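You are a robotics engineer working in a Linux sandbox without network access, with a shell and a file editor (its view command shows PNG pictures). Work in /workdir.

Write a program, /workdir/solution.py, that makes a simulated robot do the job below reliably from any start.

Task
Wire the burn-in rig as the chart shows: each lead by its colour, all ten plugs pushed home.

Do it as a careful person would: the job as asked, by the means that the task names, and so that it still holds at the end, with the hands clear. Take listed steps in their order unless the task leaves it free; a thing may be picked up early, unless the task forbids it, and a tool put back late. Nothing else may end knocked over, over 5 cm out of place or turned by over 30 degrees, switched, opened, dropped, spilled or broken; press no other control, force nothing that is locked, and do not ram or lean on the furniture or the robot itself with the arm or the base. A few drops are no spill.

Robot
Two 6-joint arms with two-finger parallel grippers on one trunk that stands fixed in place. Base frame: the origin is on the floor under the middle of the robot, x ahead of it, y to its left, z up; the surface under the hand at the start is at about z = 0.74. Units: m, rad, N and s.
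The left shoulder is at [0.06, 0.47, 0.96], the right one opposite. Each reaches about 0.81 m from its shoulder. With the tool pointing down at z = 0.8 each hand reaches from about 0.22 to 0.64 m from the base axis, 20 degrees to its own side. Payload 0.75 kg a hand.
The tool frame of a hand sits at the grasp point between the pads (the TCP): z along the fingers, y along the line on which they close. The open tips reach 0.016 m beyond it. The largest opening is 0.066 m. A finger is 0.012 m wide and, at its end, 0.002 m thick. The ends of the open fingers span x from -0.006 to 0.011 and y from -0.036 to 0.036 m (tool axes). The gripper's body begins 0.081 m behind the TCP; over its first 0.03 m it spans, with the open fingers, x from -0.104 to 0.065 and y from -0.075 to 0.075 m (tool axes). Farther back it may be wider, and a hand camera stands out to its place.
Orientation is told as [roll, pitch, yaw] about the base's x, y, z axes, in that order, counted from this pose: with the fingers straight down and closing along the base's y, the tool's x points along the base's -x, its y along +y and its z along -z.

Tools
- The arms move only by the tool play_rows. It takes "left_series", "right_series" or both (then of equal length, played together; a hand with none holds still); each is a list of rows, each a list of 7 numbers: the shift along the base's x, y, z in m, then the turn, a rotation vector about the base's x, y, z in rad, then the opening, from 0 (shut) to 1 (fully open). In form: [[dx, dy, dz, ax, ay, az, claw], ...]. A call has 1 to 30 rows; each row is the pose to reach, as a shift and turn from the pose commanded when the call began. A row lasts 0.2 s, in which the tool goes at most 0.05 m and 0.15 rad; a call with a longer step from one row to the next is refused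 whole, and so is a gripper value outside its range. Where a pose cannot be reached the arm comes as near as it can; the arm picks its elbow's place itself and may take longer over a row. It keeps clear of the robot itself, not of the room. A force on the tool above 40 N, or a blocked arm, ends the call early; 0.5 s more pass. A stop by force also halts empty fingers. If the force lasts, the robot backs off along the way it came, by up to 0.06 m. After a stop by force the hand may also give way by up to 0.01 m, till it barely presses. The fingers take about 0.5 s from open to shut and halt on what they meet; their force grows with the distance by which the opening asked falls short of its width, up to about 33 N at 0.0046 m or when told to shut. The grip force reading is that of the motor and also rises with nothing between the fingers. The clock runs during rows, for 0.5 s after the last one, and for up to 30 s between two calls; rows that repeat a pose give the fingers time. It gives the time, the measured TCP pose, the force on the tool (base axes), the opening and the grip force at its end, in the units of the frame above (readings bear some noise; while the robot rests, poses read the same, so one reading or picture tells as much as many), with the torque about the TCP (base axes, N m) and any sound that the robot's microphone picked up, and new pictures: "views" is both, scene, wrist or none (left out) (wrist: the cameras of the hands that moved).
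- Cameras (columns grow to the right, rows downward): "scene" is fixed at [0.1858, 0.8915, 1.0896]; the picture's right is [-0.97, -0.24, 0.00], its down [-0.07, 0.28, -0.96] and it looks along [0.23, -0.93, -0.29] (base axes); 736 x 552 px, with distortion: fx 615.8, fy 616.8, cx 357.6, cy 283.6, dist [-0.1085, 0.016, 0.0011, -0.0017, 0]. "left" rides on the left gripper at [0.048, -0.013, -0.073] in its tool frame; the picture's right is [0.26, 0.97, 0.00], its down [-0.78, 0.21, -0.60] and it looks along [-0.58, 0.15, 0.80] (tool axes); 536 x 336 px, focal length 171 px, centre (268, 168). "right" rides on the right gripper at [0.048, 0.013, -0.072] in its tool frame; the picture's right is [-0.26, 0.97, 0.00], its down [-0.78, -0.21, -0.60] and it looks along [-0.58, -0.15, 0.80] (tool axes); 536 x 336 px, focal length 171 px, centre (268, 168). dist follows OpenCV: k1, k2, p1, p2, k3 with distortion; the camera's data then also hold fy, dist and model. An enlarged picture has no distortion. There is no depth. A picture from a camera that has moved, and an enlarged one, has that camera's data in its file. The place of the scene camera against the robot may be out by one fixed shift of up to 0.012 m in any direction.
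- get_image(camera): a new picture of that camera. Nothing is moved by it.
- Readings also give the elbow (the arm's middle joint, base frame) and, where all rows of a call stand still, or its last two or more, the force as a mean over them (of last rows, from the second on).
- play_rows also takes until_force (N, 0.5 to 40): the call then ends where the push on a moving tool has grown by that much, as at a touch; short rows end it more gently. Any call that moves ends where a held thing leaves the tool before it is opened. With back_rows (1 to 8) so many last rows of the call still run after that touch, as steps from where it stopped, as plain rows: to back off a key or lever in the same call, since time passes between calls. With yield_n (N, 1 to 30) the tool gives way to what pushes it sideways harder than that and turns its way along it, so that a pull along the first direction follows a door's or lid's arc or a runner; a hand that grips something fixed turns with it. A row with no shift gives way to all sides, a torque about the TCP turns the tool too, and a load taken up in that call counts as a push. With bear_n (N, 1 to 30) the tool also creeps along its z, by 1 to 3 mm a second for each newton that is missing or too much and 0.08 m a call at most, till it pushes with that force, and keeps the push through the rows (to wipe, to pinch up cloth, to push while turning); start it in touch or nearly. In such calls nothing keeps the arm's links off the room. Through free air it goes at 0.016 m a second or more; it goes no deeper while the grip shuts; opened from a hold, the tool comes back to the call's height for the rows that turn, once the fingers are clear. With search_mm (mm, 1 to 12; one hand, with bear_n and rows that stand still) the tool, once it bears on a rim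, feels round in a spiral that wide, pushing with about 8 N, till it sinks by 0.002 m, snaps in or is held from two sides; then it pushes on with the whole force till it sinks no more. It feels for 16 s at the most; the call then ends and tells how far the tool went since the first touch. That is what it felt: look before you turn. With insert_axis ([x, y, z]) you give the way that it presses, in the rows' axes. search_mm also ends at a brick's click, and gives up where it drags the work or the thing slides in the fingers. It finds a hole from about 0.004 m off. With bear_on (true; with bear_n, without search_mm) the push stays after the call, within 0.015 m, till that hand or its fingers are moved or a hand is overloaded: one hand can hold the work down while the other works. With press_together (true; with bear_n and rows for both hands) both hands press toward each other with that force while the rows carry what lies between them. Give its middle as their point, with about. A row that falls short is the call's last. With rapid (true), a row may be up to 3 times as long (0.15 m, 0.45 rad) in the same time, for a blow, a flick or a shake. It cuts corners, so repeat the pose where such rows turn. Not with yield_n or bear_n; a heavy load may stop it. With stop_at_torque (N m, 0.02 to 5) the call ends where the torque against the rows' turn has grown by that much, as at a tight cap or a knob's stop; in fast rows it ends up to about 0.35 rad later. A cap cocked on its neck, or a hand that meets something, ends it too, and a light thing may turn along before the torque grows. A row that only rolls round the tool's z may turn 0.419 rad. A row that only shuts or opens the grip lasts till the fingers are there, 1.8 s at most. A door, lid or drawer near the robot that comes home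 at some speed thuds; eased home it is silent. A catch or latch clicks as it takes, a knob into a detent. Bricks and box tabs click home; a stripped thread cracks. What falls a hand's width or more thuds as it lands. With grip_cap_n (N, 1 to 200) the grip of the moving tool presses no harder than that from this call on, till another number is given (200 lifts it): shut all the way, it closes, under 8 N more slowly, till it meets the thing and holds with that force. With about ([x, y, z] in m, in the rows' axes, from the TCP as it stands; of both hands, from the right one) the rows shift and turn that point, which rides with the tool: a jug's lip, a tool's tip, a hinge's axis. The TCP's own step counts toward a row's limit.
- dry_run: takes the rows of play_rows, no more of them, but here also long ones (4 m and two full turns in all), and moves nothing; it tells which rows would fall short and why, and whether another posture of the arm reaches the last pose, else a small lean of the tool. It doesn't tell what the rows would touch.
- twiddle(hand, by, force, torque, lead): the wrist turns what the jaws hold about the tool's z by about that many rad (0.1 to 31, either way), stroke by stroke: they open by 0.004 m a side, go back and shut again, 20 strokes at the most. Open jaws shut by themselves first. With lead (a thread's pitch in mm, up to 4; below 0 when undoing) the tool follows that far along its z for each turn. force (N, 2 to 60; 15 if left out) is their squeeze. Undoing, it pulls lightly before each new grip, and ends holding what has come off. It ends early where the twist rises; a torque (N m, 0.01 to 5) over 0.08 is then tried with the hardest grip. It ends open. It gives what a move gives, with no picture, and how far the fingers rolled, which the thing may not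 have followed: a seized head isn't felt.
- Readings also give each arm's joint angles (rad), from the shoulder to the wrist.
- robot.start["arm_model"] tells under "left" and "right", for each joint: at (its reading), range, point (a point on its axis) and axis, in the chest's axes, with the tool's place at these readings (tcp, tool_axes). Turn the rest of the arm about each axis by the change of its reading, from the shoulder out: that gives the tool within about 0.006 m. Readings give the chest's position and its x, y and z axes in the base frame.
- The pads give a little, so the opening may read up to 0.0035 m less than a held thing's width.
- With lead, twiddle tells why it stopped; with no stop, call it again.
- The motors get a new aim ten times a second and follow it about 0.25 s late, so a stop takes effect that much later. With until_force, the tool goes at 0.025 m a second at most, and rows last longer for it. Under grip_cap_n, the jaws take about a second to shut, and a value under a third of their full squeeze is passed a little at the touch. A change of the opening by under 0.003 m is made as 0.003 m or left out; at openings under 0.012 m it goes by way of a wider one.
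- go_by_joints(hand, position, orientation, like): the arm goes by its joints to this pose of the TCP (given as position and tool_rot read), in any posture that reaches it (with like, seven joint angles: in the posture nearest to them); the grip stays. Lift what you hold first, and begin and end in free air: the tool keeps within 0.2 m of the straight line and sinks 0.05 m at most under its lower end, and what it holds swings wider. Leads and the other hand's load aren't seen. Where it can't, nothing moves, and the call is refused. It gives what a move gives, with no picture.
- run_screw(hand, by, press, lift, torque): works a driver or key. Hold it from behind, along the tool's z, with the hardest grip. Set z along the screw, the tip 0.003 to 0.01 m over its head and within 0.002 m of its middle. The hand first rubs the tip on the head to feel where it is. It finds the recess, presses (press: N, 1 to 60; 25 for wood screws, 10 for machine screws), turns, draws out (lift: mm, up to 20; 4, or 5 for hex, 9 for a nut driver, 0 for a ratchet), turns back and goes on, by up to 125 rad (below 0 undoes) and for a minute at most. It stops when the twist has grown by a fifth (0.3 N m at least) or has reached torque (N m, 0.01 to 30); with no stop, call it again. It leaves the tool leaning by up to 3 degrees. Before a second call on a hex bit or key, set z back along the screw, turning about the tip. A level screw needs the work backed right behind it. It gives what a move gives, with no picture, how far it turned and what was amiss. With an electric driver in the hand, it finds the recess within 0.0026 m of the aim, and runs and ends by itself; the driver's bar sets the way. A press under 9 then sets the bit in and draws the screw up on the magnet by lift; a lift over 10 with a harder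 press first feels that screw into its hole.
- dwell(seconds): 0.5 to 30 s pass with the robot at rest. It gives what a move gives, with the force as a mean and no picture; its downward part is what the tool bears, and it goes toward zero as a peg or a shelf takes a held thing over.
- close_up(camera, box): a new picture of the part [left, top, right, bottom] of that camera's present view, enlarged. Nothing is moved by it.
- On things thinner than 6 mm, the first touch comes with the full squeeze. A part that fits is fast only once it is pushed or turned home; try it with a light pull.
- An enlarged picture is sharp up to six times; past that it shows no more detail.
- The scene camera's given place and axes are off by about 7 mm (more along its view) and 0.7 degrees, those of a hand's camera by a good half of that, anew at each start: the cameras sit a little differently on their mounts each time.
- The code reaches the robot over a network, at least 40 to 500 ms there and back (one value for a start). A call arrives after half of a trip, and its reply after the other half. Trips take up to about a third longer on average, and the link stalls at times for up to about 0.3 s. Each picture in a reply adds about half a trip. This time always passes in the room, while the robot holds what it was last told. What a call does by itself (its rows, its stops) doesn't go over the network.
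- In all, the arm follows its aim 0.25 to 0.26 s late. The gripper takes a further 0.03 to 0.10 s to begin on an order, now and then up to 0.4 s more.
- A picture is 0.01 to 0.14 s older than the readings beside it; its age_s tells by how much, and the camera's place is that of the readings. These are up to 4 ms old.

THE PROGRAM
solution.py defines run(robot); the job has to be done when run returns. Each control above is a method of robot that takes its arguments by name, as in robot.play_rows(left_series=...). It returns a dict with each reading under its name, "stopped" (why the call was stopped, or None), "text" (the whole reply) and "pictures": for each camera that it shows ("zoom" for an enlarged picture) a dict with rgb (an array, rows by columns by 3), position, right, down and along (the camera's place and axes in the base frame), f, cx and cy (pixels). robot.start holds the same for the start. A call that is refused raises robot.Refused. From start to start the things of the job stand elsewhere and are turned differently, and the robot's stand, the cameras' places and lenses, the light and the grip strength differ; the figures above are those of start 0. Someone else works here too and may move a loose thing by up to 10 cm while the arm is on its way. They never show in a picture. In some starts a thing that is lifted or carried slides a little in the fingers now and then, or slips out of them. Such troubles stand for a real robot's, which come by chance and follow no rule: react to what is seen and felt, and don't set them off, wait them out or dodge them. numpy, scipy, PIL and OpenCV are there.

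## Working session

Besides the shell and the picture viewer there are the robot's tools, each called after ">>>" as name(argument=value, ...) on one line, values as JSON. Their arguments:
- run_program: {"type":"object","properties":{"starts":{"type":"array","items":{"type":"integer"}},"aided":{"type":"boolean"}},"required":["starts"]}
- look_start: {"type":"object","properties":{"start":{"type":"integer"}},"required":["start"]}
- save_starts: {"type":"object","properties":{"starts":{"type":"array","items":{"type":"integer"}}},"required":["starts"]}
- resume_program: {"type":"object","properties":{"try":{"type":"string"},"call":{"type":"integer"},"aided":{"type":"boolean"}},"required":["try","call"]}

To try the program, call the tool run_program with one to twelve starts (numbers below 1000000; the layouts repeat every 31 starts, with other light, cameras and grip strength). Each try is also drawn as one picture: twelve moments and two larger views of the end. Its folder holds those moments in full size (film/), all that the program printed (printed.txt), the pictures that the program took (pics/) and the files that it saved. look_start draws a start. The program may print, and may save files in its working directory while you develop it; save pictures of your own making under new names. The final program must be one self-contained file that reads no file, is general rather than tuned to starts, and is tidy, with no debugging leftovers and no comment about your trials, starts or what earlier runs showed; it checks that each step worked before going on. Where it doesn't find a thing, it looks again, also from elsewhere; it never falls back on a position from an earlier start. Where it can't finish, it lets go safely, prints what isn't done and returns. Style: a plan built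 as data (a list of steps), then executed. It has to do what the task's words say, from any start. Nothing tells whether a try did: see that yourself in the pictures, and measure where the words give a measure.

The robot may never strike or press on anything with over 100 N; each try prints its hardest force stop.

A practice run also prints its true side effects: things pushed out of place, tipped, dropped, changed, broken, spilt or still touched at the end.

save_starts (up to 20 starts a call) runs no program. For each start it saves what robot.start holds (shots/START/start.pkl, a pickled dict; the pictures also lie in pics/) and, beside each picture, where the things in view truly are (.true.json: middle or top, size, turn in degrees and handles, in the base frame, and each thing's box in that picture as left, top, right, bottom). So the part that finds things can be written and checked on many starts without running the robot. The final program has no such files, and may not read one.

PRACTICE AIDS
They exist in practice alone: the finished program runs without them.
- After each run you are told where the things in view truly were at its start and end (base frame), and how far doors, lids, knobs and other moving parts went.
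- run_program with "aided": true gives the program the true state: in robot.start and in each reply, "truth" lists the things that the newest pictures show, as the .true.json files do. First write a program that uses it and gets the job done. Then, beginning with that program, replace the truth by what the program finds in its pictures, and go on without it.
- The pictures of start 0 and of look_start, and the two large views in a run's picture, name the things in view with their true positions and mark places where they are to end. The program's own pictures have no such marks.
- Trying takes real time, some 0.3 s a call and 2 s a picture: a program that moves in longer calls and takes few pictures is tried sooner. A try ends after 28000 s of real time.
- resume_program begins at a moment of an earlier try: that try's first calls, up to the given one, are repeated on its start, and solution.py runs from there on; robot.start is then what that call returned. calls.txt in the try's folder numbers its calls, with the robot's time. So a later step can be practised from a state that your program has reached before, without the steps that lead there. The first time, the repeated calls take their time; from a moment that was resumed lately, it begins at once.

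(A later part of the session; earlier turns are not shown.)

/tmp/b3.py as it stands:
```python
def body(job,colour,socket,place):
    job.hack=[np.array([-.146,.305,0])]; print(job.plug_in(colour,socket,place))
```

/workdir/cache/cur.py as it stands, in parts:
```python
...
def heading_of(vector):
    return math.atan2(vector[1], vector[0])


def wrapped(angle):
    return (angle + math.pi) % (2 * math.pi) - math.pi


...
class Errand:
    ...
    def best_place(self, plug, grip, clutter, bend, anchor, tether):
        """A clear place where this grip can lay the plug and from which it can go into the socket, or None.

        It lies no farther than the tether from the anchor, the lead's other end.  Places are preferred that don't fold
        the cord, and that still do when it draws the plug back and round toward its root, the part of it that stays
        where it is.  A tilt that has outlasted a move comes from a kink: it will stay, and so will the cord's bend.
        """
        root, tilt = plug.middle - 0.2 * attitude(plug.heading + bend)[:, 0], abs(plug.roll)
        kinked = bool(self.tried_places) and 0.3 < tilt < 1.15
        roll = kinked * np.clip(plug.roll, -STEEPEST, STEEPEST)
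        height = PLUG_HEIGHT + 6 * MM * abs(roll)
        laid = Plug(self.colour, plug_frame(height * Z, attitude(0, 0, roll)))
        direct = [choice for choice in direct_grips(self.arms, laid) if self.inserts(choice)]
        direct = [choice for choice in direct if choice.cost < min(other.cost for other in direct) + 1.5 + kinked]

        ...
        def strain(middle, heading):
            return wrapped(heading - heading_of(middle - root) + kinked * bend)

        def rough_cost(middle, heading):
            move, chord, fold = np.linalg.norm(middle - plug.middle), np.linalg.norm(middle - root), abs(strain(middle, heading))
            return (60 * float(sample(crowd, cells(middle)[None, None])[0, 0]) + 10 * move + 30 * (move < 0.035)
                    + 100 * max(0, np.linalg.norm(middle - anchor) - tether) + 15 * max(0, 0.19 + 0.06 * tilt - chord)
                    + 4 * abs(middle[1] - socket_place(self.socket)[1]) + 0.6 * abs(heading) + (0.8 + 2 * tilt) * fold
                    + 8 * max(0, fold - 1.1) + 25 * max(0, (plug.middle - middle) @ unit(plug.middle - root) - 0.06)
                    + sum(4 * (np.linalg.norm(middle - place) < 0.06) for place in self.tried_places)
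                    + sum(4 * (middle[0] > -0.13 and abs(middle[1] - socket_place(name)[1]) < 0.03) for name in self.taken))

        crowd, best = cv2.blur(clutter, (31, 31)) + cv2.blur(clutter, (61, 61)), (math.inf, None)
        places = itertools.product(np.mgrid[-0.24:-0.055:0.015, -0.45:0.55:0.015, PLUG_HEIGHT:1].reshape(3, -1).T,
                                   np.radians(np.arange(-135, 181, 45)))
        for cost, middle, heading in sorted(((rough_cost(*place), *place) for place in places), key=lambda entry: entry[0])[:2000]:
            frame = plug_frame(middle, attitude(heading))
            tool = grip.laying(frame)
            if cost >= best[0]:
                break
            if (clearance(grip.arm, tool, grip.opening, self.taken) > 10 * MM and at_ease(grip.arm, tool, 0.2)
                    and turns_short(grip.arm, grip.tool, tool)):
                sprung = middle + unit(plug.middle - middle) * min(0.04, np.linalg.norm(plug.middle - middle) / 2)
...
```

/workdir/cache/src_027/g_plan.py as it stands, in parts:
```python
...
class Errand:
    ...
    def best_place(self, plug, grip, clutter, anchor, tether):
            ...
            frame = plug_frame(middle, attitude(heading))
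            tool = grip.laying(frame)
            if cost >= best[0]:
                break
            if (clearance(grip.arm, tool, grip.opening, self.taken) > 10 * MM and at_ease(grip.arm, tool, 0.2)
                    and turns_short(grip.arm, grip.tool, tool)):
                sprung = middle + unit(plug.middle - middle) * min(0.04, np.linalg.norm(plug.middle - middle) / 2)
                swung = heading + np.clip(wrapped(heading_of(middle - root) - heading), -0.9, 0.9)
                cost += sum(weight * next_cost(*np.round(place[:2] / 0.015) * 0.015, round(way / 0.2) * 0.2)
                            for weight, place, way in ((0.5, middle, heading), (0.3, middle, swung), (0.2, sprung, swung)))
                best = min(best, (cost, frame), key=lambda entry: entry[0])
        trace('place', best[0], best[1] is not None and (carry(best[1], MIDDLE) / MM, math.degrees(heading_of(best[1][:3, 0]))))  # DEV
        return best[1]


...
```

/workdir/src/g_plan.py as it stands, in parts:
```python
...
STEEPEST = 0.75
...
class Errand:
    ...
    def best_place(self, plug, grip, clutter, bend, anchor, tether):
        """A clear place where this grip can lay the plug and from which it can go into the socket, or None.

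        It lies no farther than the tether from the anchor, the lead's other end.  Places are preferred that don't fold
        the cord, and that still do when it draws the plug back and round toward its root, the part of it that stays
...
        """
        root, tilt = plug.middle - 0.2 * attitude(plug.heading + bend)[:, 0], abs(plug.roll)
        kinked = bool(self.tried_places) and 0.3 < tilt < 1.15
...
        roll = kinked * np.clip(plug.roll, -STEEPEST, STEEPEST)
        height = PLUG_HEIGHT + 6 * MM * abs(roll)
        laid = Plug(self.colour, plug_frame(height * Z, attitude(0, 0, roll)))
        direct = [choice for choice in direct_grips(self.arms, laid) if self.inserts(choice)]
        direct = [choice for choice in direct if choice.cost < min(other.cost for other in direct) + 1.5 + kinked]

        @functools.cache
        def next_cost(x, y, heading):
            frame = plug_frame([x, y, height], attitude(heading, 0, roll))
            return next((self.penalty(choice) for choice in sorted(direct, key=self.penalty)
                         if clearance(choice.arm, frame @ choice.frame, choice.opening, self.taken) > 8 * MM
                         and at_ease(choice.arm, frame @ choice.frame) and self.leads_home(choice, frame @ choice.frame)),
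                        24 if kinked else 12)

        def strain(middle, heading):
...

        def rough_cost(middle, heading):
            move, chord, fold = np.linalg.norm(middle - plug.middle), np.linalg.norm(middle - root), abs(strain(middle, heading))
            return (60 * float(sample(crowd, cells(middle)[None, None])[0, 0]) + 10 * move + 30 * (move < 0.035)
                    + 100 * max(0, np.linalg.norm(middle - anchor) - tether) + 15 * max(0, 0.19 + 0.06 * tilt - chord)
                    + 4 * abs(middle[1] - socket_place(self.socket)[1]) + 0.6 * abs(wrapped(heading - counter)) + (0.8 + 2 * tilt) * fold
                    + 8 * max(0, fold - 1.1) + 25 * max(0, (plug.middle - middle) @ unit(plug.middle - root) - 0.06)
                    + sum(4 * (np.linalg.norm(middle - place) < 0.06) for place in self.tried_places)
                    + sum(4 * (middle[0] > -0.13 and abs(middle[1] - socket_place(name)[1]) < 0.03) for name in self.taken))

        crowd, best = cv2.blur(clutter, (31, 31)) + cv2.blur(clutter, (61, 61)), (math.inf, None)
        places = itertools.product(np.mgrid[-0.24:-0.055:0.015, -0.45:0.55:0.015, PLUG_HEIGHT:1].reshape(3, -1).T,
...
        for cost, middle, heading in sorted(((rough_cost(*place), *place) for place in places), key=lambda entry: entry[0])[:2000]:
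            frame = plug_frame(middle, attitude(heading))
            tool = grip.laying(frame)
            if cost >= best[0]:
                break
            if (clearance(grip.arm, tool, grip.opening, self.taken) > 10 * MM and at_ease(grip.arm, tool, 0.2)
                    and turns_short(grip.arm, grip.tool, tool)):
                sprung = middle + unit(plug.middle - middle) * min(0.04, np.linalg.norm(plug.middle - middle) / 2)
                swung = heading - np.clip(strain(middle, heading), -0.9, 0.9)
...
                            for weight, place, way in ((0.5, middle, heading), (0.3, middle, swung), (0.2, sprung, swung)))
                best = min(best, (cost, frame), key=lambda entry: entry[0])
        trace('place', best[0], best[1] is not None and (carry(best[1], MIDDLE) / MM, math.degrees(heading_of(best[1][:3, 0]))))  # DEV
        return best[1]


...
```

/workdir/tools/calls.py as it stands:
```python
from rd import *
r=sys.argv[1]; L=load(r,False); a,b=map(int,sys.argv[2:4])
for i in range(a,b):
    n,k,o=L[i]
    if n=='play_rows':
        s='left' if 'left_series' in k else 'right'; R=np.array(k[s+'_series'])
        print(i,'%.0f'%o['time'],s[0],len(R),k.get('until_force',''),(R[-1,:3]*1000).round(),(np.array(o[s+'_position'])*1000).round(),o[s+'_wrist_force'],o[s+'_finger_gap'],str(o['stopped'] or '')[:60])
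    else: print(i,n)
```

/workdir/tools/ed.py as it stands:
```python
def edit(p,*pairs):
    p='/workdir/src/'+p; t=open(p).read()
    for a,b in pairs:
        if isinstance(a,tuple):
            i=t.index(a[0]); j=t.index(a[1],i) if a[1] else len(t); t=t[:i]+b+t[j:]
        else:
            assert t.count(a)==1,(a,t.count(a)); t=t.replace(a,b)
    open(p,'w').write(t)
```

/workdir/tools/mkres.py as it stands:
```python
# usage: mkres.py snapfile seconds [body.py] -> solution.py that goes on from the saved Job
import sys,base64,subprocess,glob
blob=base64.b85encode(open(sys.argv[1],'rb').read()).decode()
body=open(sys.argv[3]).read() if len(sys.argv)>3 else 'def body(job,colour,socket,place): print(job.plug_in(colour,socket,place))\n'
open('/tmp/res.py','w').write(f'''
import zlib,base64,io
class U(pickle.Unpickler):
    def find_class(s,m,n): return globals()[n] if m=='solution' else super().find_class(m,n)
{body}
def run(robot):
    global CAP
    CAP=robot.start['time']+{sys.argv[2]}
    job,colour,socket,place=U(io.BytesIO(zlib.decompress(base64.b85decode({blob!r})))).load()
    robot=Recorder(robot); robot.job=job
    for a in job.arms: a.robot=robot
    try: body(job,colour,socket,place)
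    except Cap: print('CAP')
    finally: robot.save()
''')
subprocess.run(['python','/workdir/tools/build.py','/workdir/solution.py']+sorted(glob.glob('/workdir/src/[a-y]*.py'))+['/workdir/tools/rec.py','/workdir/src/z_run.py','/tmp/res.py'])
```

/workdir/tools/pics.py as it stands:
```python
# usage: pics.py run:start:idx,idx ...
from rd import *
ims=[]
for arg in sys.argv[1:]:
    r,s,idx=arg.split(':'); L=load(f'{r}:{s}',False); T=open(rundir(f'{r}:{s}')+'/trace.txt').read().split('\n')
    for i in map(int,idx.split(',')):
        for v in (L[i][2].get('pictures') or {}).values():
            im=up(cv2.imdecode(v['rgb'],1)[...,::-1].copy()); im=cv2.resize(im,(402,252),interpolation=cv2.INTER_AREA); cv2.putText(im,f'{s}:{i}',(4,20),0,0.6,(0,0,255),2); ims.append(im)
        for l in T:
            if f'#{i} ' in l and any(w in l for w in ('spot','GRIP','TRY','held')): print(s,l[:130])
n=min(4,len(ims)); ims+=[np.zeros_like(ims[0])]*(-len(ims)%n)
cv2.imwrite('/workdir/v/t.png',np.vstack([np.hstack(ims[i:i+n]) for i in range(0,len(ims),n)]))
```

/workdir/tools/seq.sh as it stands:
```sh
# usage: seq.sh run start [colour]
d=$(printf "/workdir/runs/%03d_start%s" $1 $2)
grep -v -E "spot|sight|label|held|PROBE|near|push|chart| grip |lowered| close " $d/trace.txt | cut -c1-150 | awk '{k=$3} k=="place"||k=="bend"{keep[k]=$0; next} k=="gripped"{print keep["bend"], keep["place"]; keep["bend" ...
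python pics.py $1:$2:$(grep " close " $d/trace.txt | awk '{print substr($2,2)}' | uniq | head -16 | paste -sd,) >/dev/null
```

```bash
cd /workdir/tools; sh seq.sh 36 20 | cut -c1-170; echo; sh seq.sh 42 20 | cut -c1-170; echo; sh seq.sh 38 43 | cut -c1-170 | grep -B3 -A3 cannot; sh seq.sh 38 53 | cut -c1-170 | sed -n 5,32p
```

```text
 685 #7 GRIP [-163.8 205.9 9.7] 38.24 0.00 1.55 (left relay 7.00 0.00 0 -1.57 12.00 8.50)
 685 #7 bend 1.55  685 #7 place 13.20 ([-210. 270. 6.] -90.00)
699 #7 gripped 10.90
 720 #7 laid 10.90 [ -0.6 -1.3 3.4 -6.9 -10.1 3.8]
 745 #34 GRIP [-208. 255.4 9.9] -19.76 0.00 1.56 (left relay 14.00 0.20 3.14 -1.57 12.00 8.50)
 745 #34 bend 1.65  745 #34 place 6.41 ([-105. 165. 6.] 90.00)
758 #34 gripped 10.90
 778 #34 laid 10.90 [-0.3 0.6 0. 9.8 -2.5 0.8]
 794 #58 GRIP [-182.4 190.5 12.1] 53.07 0.17 0.48 (left direct 14.00 0.45 0.00 0.00 12.00 8.50)
 789 #56 bend 0.00  789 #56 place 1.32 ([-135. 225. 6.] 45.00)
815 #58 gripped 2.60
 819 #58 NOT PICKED True
 829 #78 GRIP [-219.6 222.7 9.4] 31.30 0.00 1.49 (left relay 39.00 0.00 0 -0.94 12.00 8.50)
 829 #78 bend 1.95  829 #78 place 12.37 ([-240. 180. 6.] -135.00)
848 #78 gripped 0.00
 851 #78 NOT PICKED True
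 875 #99 GRIP [-227.3 216.5 9.1] 57.37 0.00 1.54 (right relay 39.00 0.00 0 -1.11 12.00 8.50)
 875 #99 bend 1.60  875 #99 place 13.00 ([-240. -0. 6.] -135.00)
898 #99 gripped 6.40
 921 #99 laid 6.40 [ 1.6 -1.3 2. 3.4 1.1 -7. ]
 940 #131 GRIP [-238.7 5.1 14.1] -16.36 0.16 -1.52 (right relay 39.00 0.32 3.14 1.09 12.00 8.50)
 940 #131 bend -2.20  940 #131 place 13.17 ([-180. 60. 6.] 180.00)
960 #131 gripped 10.60
 964 #131 NOT PICKED True
 986 #152 NOT PICKED False
 986 #152 NO GRIP ([-237. 7.2 21. ] -13.85 0.52 1.51)
1004 #159 TUG 21 [-0.2 0. 0. ] ([-208. 83. 16.5] (left relay 14.00 0.35 0 0 16.00 8.50)) [-117.2 185.1 2. ] [-0.2 0.1 0. ]
 974 #149 bend -2.10  974 #149 place 8.62 ([-240. 60. 6.] -135.00)
1034 #159 gripped 2.60
1052 #159 laid 2.60 [ 0.4 0.4 1.4 -3.5 -4.6 -1.3]
1090 #195 GRIP [-181.5 112. 9.4] -86.74 0.00 -1.54 (left relay 39.00 0.00 0 1.11 12.00 8.50)
1090 #195 bend -1.40 1090 #195 place 13.93 ([-105. 375. 6.] 0.00)
1116 #195 gripped 5.10
1137 #195 laid 5.10 [-1.2 -0.5 3.8 2. 3.4 4.9]
1151 #222 GRIP [-105.1 341.6 12.5] -2.20 0.19 -0.64 (left relay 39.00 0.09 0 0.64 12.00 8.50)
1151 #222 bend 1.20 1151 #222 place 5.08 ([-165. 360. 6.] 90.00)
1164 #222 gripped 6.40
1178 #222 laid 6.40 [-0.5 1.4 0.1 -1.5 -2.5 -2.8]
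1189 #242 GRIP [-139.3 353.5 11.5] 47.49 0.24 -0.37 (left direct 14.00 0.45 0.00 0.00 12.00 8.50)
1184 #240 bend 0.55 1184 #240 place 2.57 ([-60. 330. 6.] 45.00)
1202 #242 gripped 18.90
1238 #258 HEARD snap
1239 #258 snap [ 0.5 -0.1 -0.2 5.8 7.4 4. ]
1242 #258 SEATED DOCK B

 711 #8 GRIP [-164.9 219.8 9. ] 34.64 0.00 -1.56 (left relay 7.00 0.40 3.14 1.57 12.00 8.50)
 711 #8 bend 1.50  711 #8 place 6.32 ([-135. 375. 6.] 90.00)
728 #8 gripped 10.90
 745 #8 laid 10.90 [ 0.2 1.7 1.4 -0.6 -0.8 7.3]
 761 #31 GRIP [-121.8 353.1 8.6] 42.56 0.00 -1.55 (left relay 39.00 0.20 0 1.23 12.00 8.50)
 761 #31 bend 0.75  761 #31 place 8.40 ([-195. 360. 6.] 90.00)
781 #31 gripped 5.10
 798 #31 laid 4.80 [-0.6 0.6 1.3 -3. -5.9 -0.1]
 815 #59 GRIP [-184.7 336.9 9.8] 59.21 0.00 -1.43 (left relay 14.00 0.00 3.14 1.57 12.00 8.50)
 815 #59 bend 0.65  815 #59 place 4.55 ([-210. 300. 6.] 90.00)
832 #59 gripped 10.90
 850 #59 laid 10.90 [ 3.3 0.5 5.8 -6.8 -6.1 10.6]
 908 #90 GRIP [-211. 300.9 8.7] 84.84 0.00 1.56 (left relay 39.00 0.00 3.14 -1.13 12.00 8.50)
 908 #90 bend 0.55  908 #90 place 5.73 ([-120. 240. 6.] 90.00)
932 #90 gripped 6.40
 949 #90 laid 6.10 [ 0.9 0.6 2.6 2.8 0. -2. ]
 972 #123 GRIP [-126.9 267. 8.7] 63.42 0.00 -1.55 (left relay 39.00 0.00 0 1.23 12.00 8.50)
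 972 #123 bend 0.80  972 #123 place 12.69 ([-195. 360. 6.] 90.00)
988 #123 gripped 5.40
1004 #123 laid 5.40 [ 1.1 1.4 1.5 0.7 -3.2 7.2]
1020 #146 GRIP [-178.9 344.2 9.7] 58.63 0.00 -1.45 (left relay 39.00 0.40 3.14 1.25 12.00 8.50)
1020 #146 bend 0.60 1020 #146 place 8.69 ([-210. 300. 6.] 90.00)
1039 #146 gripped 5.80
1051 #146 laid 5.80 [-0.9 2.5 2.1 2.5 2.7 -1.4]
1081 #171 GRIP [-205. 306.4 8.8] 75.89 0.00 1.57 (left relay 39.00 0.00 3.14 -1.14 12.00 8.50)
1081 #171 bend 0.60 1081 #171 place 6.61 ([-60. 300. 6.] 90.00)
1104 #171 gripped 5.80
1123 #171 laid 5.80 [-0.3 -0.2 -0.6 3.3 1.2 -5.1]
1144 #204 GRIP [-52.2 303.4 9.2] 33.46 0.00 1.55 (left relay 39.00 0.20 0 -1.12 12.00 8.50)
1144 #204 bend 0.75 1144 #204 place 16.50 ([-60. 435. 6.] 0.00)
1160 #204 gripped 5.40
1181 #204 laid 5.40 [-1.6 -1.1 1.2 -0.8 5.6 1.6]
1201 #231 GRIP [-62.1 416.4 11.2] 30.48 0.00 1.26 (left relay 39.00 0.20 0 -0.83 12.00 8.50)
1201 #231 bend 0.90 1201 #231 place 12.79 ([-240. 180. 6.] -135.00)
1219 #231 gripped 5.80
1241 #231 laid 5.80 [-1.3 0.8 1.9 0.5 -1.4 -0.9]

 712 #373 SEATED DOCK A
 724 #396 GRIP [-117.6 -233.1 9.2] -80.23 0.00 0.00 (right direct 19.00 0.45 0.00 0.00 7.00 8.50)
742 #396 gripped 10.50
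 753 #410 cannot 11.87 [ 1. 0.7 1.9 -1.7 0.7 2.4]
 753 #410 INSERT FAILED 10.50
 777 #410 laid 10.50 [ 1. 1.6 1.9 3.5 -5.6 1.1]
 788 #425 GRIP [-115. -232.7 9.1] -79.09 0.00 0.00 (right direct 19.00 0.45 0.00 0.00 7.00 8.50)
 753 #410 bend 0.00  753 #410 place inf False
806 #425 gripped 10.50
 817 #439 cannot 20.86 [ 0.9 0.7 1.9 -1.8 0.6 2.4]
 817 #439 INSERT FAILED 10.50
 835 #439 laid 10.50 [-1.9 -3.7 -0.6 -6.5 7.6 -5.2]
 847 #449 GRIP [-117. -237.2 9.4] -78.97 0.00 0.00 (right direct 19.00 0.45 0.00 0.00 7.00 8.50)
 127 #79 GRIP [-15.3 126. 6.2] 74.34 0.00 0.00 (left relay 39.00 0.00 0 -0.55 7.00 8.50)
 127 #79 bend 0.10  127 #79 place 3.48 ([-165. 105. 6.] 0.00)
147 #79 gripped 0.00
 151 #79 NOT PICKED True
 163 #101 GRIP [-13.3 126.3 6.9] 78.31 0.00 0.00 (left relay 39.00 0.00 3.14 -0.55 7.00 8.50)
 163 #101 bend 0.05  163 #101 place 3.46 ([-180. 60. 6.] 90.00)
183 #101 gripped 0.00
 186 #101 NOT PICKED True
 198 #122 GRIP [-11.5 126.3 5.4] 82.65 0.00 0.00 (left relay 39.00 0.00 0 -0.55 7.00 8.50)
 198 #122 bend -0.15  198 #122 place 3.48 ([-165. 105. 6.] 0.00)
218 #122 gripped 0.00
 222 #122 NOT PICKED True
 225 #140 NO GRIP ([-11.8 127.1 5.9] 83.82 0.00 0.00)
 232 #146 TUG 24 [-0. 0.1 0. ] ([-82.7 -96. 14.4] (right relay 14.00 0 0 0 13.00 8.50)) [-223.8 -125.8 2. ] [-0.1 0.1 0. ]
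251 #146 gripped 0.00
 272 #163 GRIP [-13.3 123.8 6.6] 79.90 0.00 0.00 (right relay 39.00 0.40 0 -0.43 12.00 8.50)
 272 #163 bend 0.10  272 #163 place 3.31 ([-180. 60. 6.] 135.00)
294 #163 gripped 2.60
 314 #163 laid 2.60 [-1.3 1.4 0.8 -2.3 5.9 3.9]
 337 #197 GRIP [-181.8 64. 5.9] 145.44 0.00 0.00 (right direct 14.00 0.45 0.00 0.00 12.00 8.50)
355 #197 gripped 18.90
 384 #219 HEARD snap
 386 #219 snap [-0.1 0.5 -0.3 -5. 2.4 -1.5]
 389 #219 SEATED SOURCE 2
 406 #244 GRIP [-17.1 319.7 5.1] 78.58 0.00 0.00 (left relay 39.00 0.40 0 -0.32 7.00 8.50)
 406 #244 bend -0.05  406 #244 place 5.58 ([-180. 165. 6.] 0.00)
424 #244 gripped 2.50
 446 #244 laid 2.50 [-0.3 0. 1.2 -4. -4.2 -0. ]
```

```bash
cd /workdir/tools; cat > e.py <<'E'
from ed import edit
edit('g_plan.py',
("""where it is.  A tilt that has outlasted a move comes from a kink: it will stay, and so will the cord's bend.
""","""where it is.  A tilt that has outlasted a move comes from a kink.  A mild one is put up with; one that keeps the
        plug on its side is bent back, by turning the plug against it.
"""),
("        roll = kinked * np.clip(plug.roll, -STEEPEST, STEEPEST)\n",
 "        counter = math.copysign(1.3, bend) * (bool(self.tried_places) and tilt >= 1.15)\n        roll = kinked * np.clip(plug.roll, -STEEPEST, STEEPEST)\n"),
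("heading_of(middle - root) + kinked * bend)","heading_of(middle - root) + kinked * bend - counter)"),
("+ 0.6 * abs(heading) +","+ 0.6 * abs(wrapped(heading - counter)) +"),
("next_cost(*np.round(place[:2] / 0.015) * 0.015, round(way / 0.2) * 0.2)","next_cost(*np.round(place[:2] / 0.015) * 0.015, round((way - counter) / 0.2) * 0.2)"),
("np.radians(np.arange(-135, 181, 45))","np.radians(np.arange(-150, 181, 30) if counter else np.arange(-135, 181, 45))"))
E
python e.py; grep -n "counter" ../src/g_plan.py | cut -c1-140; python mkres.py ../cache/snap_38_28_182.pkl 600 /tmp/b3.py; cd ..; python -c "import solution"
```

```text
205:        counter = math.copysign(1.3, bend) * (bool(self.tried_places) and tilt >= 1.15)
221:            return wrapped(heading - heading_of(middle - root) + kinked * bend - counter)
227:                    + 4 * abs(middle[1] - socket_place(self.socket)[1]) + 0.6 * abs(wrapped(heading - counter)) + (0.8 + 2 * tilt) * fol
234:                                   np.radians(np.arange(-150, 181, 30) if counter else np.arange(-135, 181, 45)))
244:                cost += sum(weight * next_cost(*np.round(place[:2] / 0.015) * 0.015, round((way - counter) / 0.2) * 0.2)
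```

>>> resume_program(try="038_start28", call=182)

```text
start 28: the program ran to its end; ended at 519 s after 139 calls; force stops 1, the hardest at 40 N; side effects: none; picture: runs/043_start28/film.png
truly, at the start (base frame, m): red lead middle [0.267, 0.094, 0.743]; red plug middle [0.238, 0.364, 0.746], turned 6.0 degrees; red plug middle [0.296, -0.176, 0.746], turned -174.0 degrees; yellow lead middle [0.41, 0.059, 0.744]; yellow plug middle [0.391, 0.286, 0.746], turned -7.0 degrees; yellow plug middle [0.431, -0.169, 0.746], turned 178.0 degrees; green lead middle [0.273, -0.177, 0.743]; green plug middle [0.224, 0.089, 0.746], turned 10.0 degrees; green plug middle [0.322, -0.445, 0.746], turned -170.0 degrees; blue lead middle [0.387, -0.086, 0.743]; blue plug middle [0.419, 0.182, 0.746], turned -2.0 degrees; blue plug middle [0.366, -0.355, 0.746], turned 175.0 degrees; white lead middle [0.389, 0.008, 0.743]; white plug middle [0.353, 0.362, 0.746], turned 7.0 degrees; white plug middle [0.432, -0.345, 0.746], turned -173.0 degrees
truly, at the end (base frame, m): red lead middle [0.267, 0.09, 0.743]; red plug middle [0.238, 0.361, 0.746], turned 7.0 degrees; red plug middle [0.297, -0.18, 0.746], turned -173.0 degrees; yellow lead middle [0.36, -0.012, 0.752]; yellow plug middle [0.443, 0.084, 0.77], turned 90.0 degrees; yellow plug middle [0.38, 0.049, 0.75], turned 111.0 degrees; green lead middle [0.27, -0.178, 0.743]; green plug middle [0.223, 0.089, 0.746], turned 1.0 degrees; green plug middle [0.322, -0.445, 0.746], turned -170.0 degrees; blue lead middle [0.403, -0.087, 0.743]; blue plug middle [0.423, 0.182, 0.746], turned 5.0 degrees; blue plug middle [0.366, -0.356, 0.746], turned 175.0 degrees; white lead middle [0.38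, 0.114, 0.75]; white plug middle [0.326, 0.433, 0.746], turned 175.0 degrees; white plug middle [0.444, -0.084, 0.77], turned -90.0 degrees; wiring chart middle [0.827, 0.096, 0.873], turned -88.0 degrees
True
```

```bash
cd /workdir/tools; sh seq.sh 43 28 | cut -c1-190; python mkres.py ../cache/snap_28_20_375.pkl 600 /tmp/b3.py
```

```text
 313 #0 HEARD thud
 323 #6 GRIP [-195.2 11.3 7.1] -40.24 0.00 0.00 (left relay 21.00 0.00 0 -0.20 12.00 8.50)
 323 #6 bend 2.20  323 #6 place 1.68 ([-135. 30. 6.] 45.00)
340 #6 gripped 11.10
 357 #6 laid 10.80 [0.5 0.3 0.9 0.5 1. 2.8]
 373 #37 GRIP [-129.4 27.7 10.7] -4.52 0.00 -1.38 (left relay 39.00 0.00 0 0.95 12.00 8.50)
 373 #37 bend 1.50  373 #37 place 3.90 ([-165. 195. 6.] 150.00)
392 #37 gripped 6.20
 410 #37 laid 6.20 [-1.5 1.8 -0.1 6.9 2.9 0.6]
 420 #64 GRIP [-64.3 191.7 6.1] 98.97 0.00 0.00 (left direct 11.00 0.35 0.00 0.00 7.00 8.50)
 436 #64 NOT PICKED True
 443 #80 GRIP [-64.3 191.8 6.2] 98.56 0.00 0.00 (left direct 14.00 0.35 0.00 0.00 7.00 8.50)
 459 #80 STOP stopped in row 2 (left hand): the force on the tool passed its limit at 40 N (the readings are from after the stop); the commanded pose 
 462 #80 NOT PICKED True
 469 #100 GRIP [-63.8 191.2 6.4] 97.59 0.00 0.00 (left direct 11.00 0.35 0.00 0.00 7.00 8.50)
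484 #100 gripped 18.60
 515 #119 HEARD snap
 516 #119 snap [ 1.8 0.2 0.7 -3.3 -4.2 -2.6]
 519 #119 SEATED SOURCE 1
```

>>> resume_program(try="028_start20", call=375)

```text
start 20: the program ran to its end; ended at 872 s after 94 calls; force stops 0; side effects: none; picture: runs/044_start20/film.png
truly, at the start (base frame, m): red lead middle [0.251, -0.062, 0.743]; red plug middle [0.301, 0.205, 0.746], turned -10.0 degrees; red plug middle [0.202, -0.329, 0.746], turned 170.0 degrees; yellow lead middle [0.421, -0.069, 0.743]; yellow plug middle [0.425, 0.163, 0.746], turned -1.0 degrees; yellow plug middle [0.417, -0.3, 0.746], turned 179.0 degrees; green lead middle [0.381, -0.262, 0.745]; green plug middle [0.381, 0.008, 0.752], turned 7.0 degrees; green plug middle [0.355, -0.532, 0.746], turned 173.0 degrees; blue lead middle [0.384, -0.162, 0.743]; blue plug middle [0.357, 0.108, 0.746], turned 7.0 degrees; blue plug middle [0.401, -0.433, 0.746], turned -175.0 degrees; white lead middle [0.354, -0.103, 0.742]; white plug middle [0.391, 0.237, 0.746], turned 16.0 degrees; white plug middle [0.314, -0.449, 0.746], turned 174.0 degrees
truly, at the end (base frame, m): red lead middle [0.249, -0.061, 0.743]; red plug middle [0.294, 0.207, 0.746], turned -12.0 degrees; yellow lead middle [0.399, 0.028, 0.756]; yellow plug middle [0.443, 0.075, 0.77], turned -90.0 degrees; yellow plug middle [0.443, -0.016, 0.77], turned -90.0 degrees; green lead middle [0.328, -0.175, 0.75]; green plug middle [0.443, -0.141, 0.77], turned -92.0 degrees; green plug middle [0.329, -0.404, 0.746], turned -167.0 degrees; blue lead middle [0.333, -0.206, 0.753]; blue plug middle [0.443, -0.058, 0.77], turned -91.0 degrees; blue plug middle [0.443, -0.385, 0.77],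 turned -90.0 degrees; white lead middle [0.339, -0.109, 0.743]; white plug middle [0.354, 0.22, 0.746], turned 28.0 degrees; white plug middle [0.314, -0.448, 0.746], turned -176.0 degrees; wiring chart middle [0.797, -0.038, 0.873], turned -90.0 degrees
True
```

```bash
cd /workdir/tools; sh seq.sh 44 20 | cut -c1-170
```

```text
 710 #8 GRIP [-165. 219.9 9. ] 34.63 0.00 -1.56 (left relay 7.00 0.40 3.14 1.57 12.00 8.50)
 710 #8 bend 1.50  710 #8 place 3.89 ([-60. 330. 6.] 150.00)
728 #8 gripped 10.90
 745 #8 laid 10.90 [-0.2 0.3 -0.7 2.9 1.2 5. ]
 769 #36 GRIP [-58.4 333.6 9.8] 144.68 0.17 0.00 (left relay 14.00 -0.09 3.14 0 12.00 8.50)
 769 #36 bend -0.20  769 #36 place 3.78 ([-105. 195. 6.] 180.00)
782 #36 gripped 18.90
 798 #36 laid 18.90 [-0.2 0.2 1.8 0. 1.1 3.3]
 816 #55 GRIP [-100.4 202.2 5.7] -147.07 0.00 0.00 (left direct 14.00 0.35 0.00 0.00 12.00 8.50)
833 #55 gripped 18.90
 868 #76 HEARD snap
 869 #76 snap [ 0.8 -0.2 -0.1 0.1 -2.9 -7. ]
 872 #76 SEATED DOCK B
```

```bash
cd /workdir/tools; python calls.py 43:28 62 112 | cut -c1-170; grep -E "lowered| grip " ../runs/043_start28/trace.txt | cut -c1-150; python pics.py 43:28:61,64,80,100 >/dev/null
```

```text
62 close_up
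63 420 l 11  [  50.  -71. -246.] [403. 172. 842.] [1.3, -0.5, 2.3] 0.0659 
64 close_up
65 423 l 5  [0. 0. 0.] [403. 172. 842.] [0.1, 0.7, 3.1] 0.027 
66 425 l 7  [ -4.  16. -55.] [397. 184. 786.] [0.3, -0.5, 2.8] 0.027 
67 426 l 2  [-1.  3. -8.] [395. 187. 778.] [0.5, -1.2, 1.4] 0.027 
68 427 l 2  [ 1.  0. -1.] [396. 189. 777.] [-1.1, 1.4, 1.4] 0.027 
69 428 l 2  [ 0. -1. -0.] [395. 190. 775.] [-3.2, 2.7, 1.2] 0.027 
70 429 l 2  [ 1. -1.  1.] [395. 190. 775.] [-4.4, 4.5, 0.6] 0.027 
71 430 l 2  [ 1. -2.  1.] [396. 188. 776.] [-2.9, 1.7, 0.7] 0.027 
72 431 l 2  [-0.  0.  1.] [396. 188. 776.] [-3.6, 2.3, 1.0] 0.027 
73 432 l 3 12 [  0.  -0. -12.] [398. 188. 772.] [-1.1, 0.8, 7.0] 0.0267 
74 433 l 2 12 [-1.  0. -8.] [398. 188. 772.] [0.0, -0.7, 1.9] 0.027 stopped in row 2 (left hand): the force on the tool changed 
75 435 l 5  [0. 0. 0.] [397. 187. 772.] [1.4, -2.0, 0.3] 0.027 
76 436 l 3  [ 1. -5. 30.] [397. 187. 791.] [0.1, 1.1, -3.5] 0.027 
77 439 l 12  [-50.  52. 282.] [ 352.  227. 1075.] [1.0, -0.9, -2.8] 0.0659 
78 close_up
79 443 l 11  [  50.  -62. -245.] [401. 170. 844.] [0.8, -1.0, 2.1] 0.0659 
80 close_up
81 445 l 5  [0. 0. 0.] [399. 172. 841.] [-1.7, 2.6, 1.1] 0.027 
82 447 l 7  [ -2.  14. -54.] [396. 184. 789.] [-0.2, -0.8, 1.8] 0.027 
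83 448 l 2  [  1.   1. -11.] [395. 189. 776.] [-3.7, 2.9, 0.3] 0.027 
84 449 l 2  [ 2. -3.  1.] [397. 187. 776.] [-3.2, 5.1, 1.0] 0.027 
85 450 l 2  [ 0. -2.  0.] [398. 185. 776.] [-5.0, 3.5, 2.0] 0.027 
86 451 l 2  [-1.  0.  1.] [397. 185. 776.] [-3.9, 2.7, 2.0] 0.027 
87 452 l 2  [-1.  0.  0.] [398. 184. 776.] [-1.5, 2.7, 1.3] 0.027 
88 453 l 2  [-1.  1.  0.] [398. 184. 776.] [2.5, -1.7, 0.7] 0.027 
89 454 l 3 12 [ -1.   1. -12.] [399. 182. 771.] [-1.2, 0.2, 10.0] 0.0267 
90 455 l 2 12 [-1.  2. -8.] [399. 182. 771.] [-1.9, -0.8, 19.0] 0.0265 
91 456 l 2 12 [-1.  2. -7.] [399. 182. 771.] [-6.2, 4.6, 27.3] 0.0265 
92 457 l 2 12 [-2.  2. -7.] [400. 181. 771.] [-8.5, 5.7, 32.2] 0.0265 
93 458 l 2 12 [-2.  2. -7.] [400. 181. 770.] [-8.3, 8.1, 36.4] 0.0265 
94 459 l 2 12 [-2.  2. -7.] [400. 181. 772.] [-0.6, 0.4, 4.7] 0.027 stopped in row 2 (left hand): the force on the tool passed i
95 461 l 5  [0. 0. 0.] [400. 181. 772.] [-1.4, 0.9, 2.2] 0.027 
96 462 l 3  [ 0. -5. 30.] [399. 180. 791.] [0.0, 0.2, -4.1] 0.027 
97 465 l 12  [-52.  58. 282.] [ 354.  229. 1076.] [1.7, -2.1, -0.6] 0.0659 
98 close_up
99 469 l 11  [  49.  -63. -246.] [403. 170. 843.] [-0.2, -0.3, 0.9] 0.0659 
100 close_up
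101 471 l 5  [0. 0. 0.] [402. 170. 842.] [0.3, 1.1, 2.5] 0.027 
102 473 l 7  [ -3.  17. -54.] [399. 184. 788.] [0.7, -1.3, 1.9] 0.027 
103 474 l 2  [-2.  3. -9.] [397. 188. 779.] [-0.1, -0.1, 1.9] 0.027 
104 475 l 2  [-0. -1. -2.] [395. 189. 776.] [-1.3, 1.6, 1.2] 0.027 
105 476 l 2  [ 2. -2.  1.] [395. 189. 775.] [-1.7, 2.0, 2.3] 0.027 
106 477 l 2  [ 2. -2.  1.] [396. 188. 775.] [-2.1, 2.8, 0.0] 0.027 
107 478 l 2  [ 1. -1.  2.] [396. 188. 775.] [-2.8, 3.0, 0.0] 0.027 
108 479 l 2  [ 1. -1.  1.] [396. 188. 776.] [-2.6, 1.9, 0.2] 0.027 
109 480 l 3 12 [  0.  -0. -13.] [397. 186. 769.] [-5.5, 6.0, 4.8] 0.0267 
110 481 l 2 12 [-0.  1. -5.] [397. 186. 769.] [-5.8, 5.0, 12.7] 0.0265 
111 482 l 3 4 [ -0.   1. -10.] [397. 186. 769.] [-1.2, 1.2, 0.7] 0.027 stopped in row 3 (left hand): the force on the tool changed 
 313 #3 grip (left direct 19.00 0.45 0.00 0.00 7.00 8.50) 3.64 8.50
 323 #6 grip (left relay 21.00 0.00 0 -0.20 12.00 8.50) 9.30 6.65
 338 #6 lowered [ 3.5 -0.5 5.7 -12.1 -5.8 9.3]
 363 #33 grip (left relay 39.00 0.00 0 0.96 12.00 8.50) 49.42 8.50
 373 #37 grip (left relay 39.00 0.00 0 0.95 12.00 8.50) 46.95 8.50
 387 #37 lowered [-0.1 1.4 1.2 1.2 -1.4 -4.1]
 417 #62 grip (left direct 11.00 0.35 0.00 0.00 7.00 8.50) 6.89 8.50
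 420 #64 grip (left direct 11.00 0.35 0.00 0.00 7.00 8.50) 5.15 8.50
 433 #64 lowered [ 1.9 -0.2 12.4 2.1 -10. 1.5]
 439 #78 grip (left direct 14.00 0.35 0.00 0.00 7.00 8.50) 9.05 8.50
 443 #80 grip (left direct 14.00 0.35 0.00 0.00 7.00 8.50) 7.59 8.50
 459 #80 lowered [ 3.3 -3.9 11.9 -7.3 -19.6 -0.7]
 465 #98 grip (left direct 11.00 0.35 0.00 0.00 7.00 8.50) 9.52 8.50
 469 #100 grip (left direct 11.00 0.35 0.00 0.00 7.00 8.50) 7.08 8.50
 482 #100 lowered [ 0.2 -1.4 9. 2. -3.6 5.5]
```

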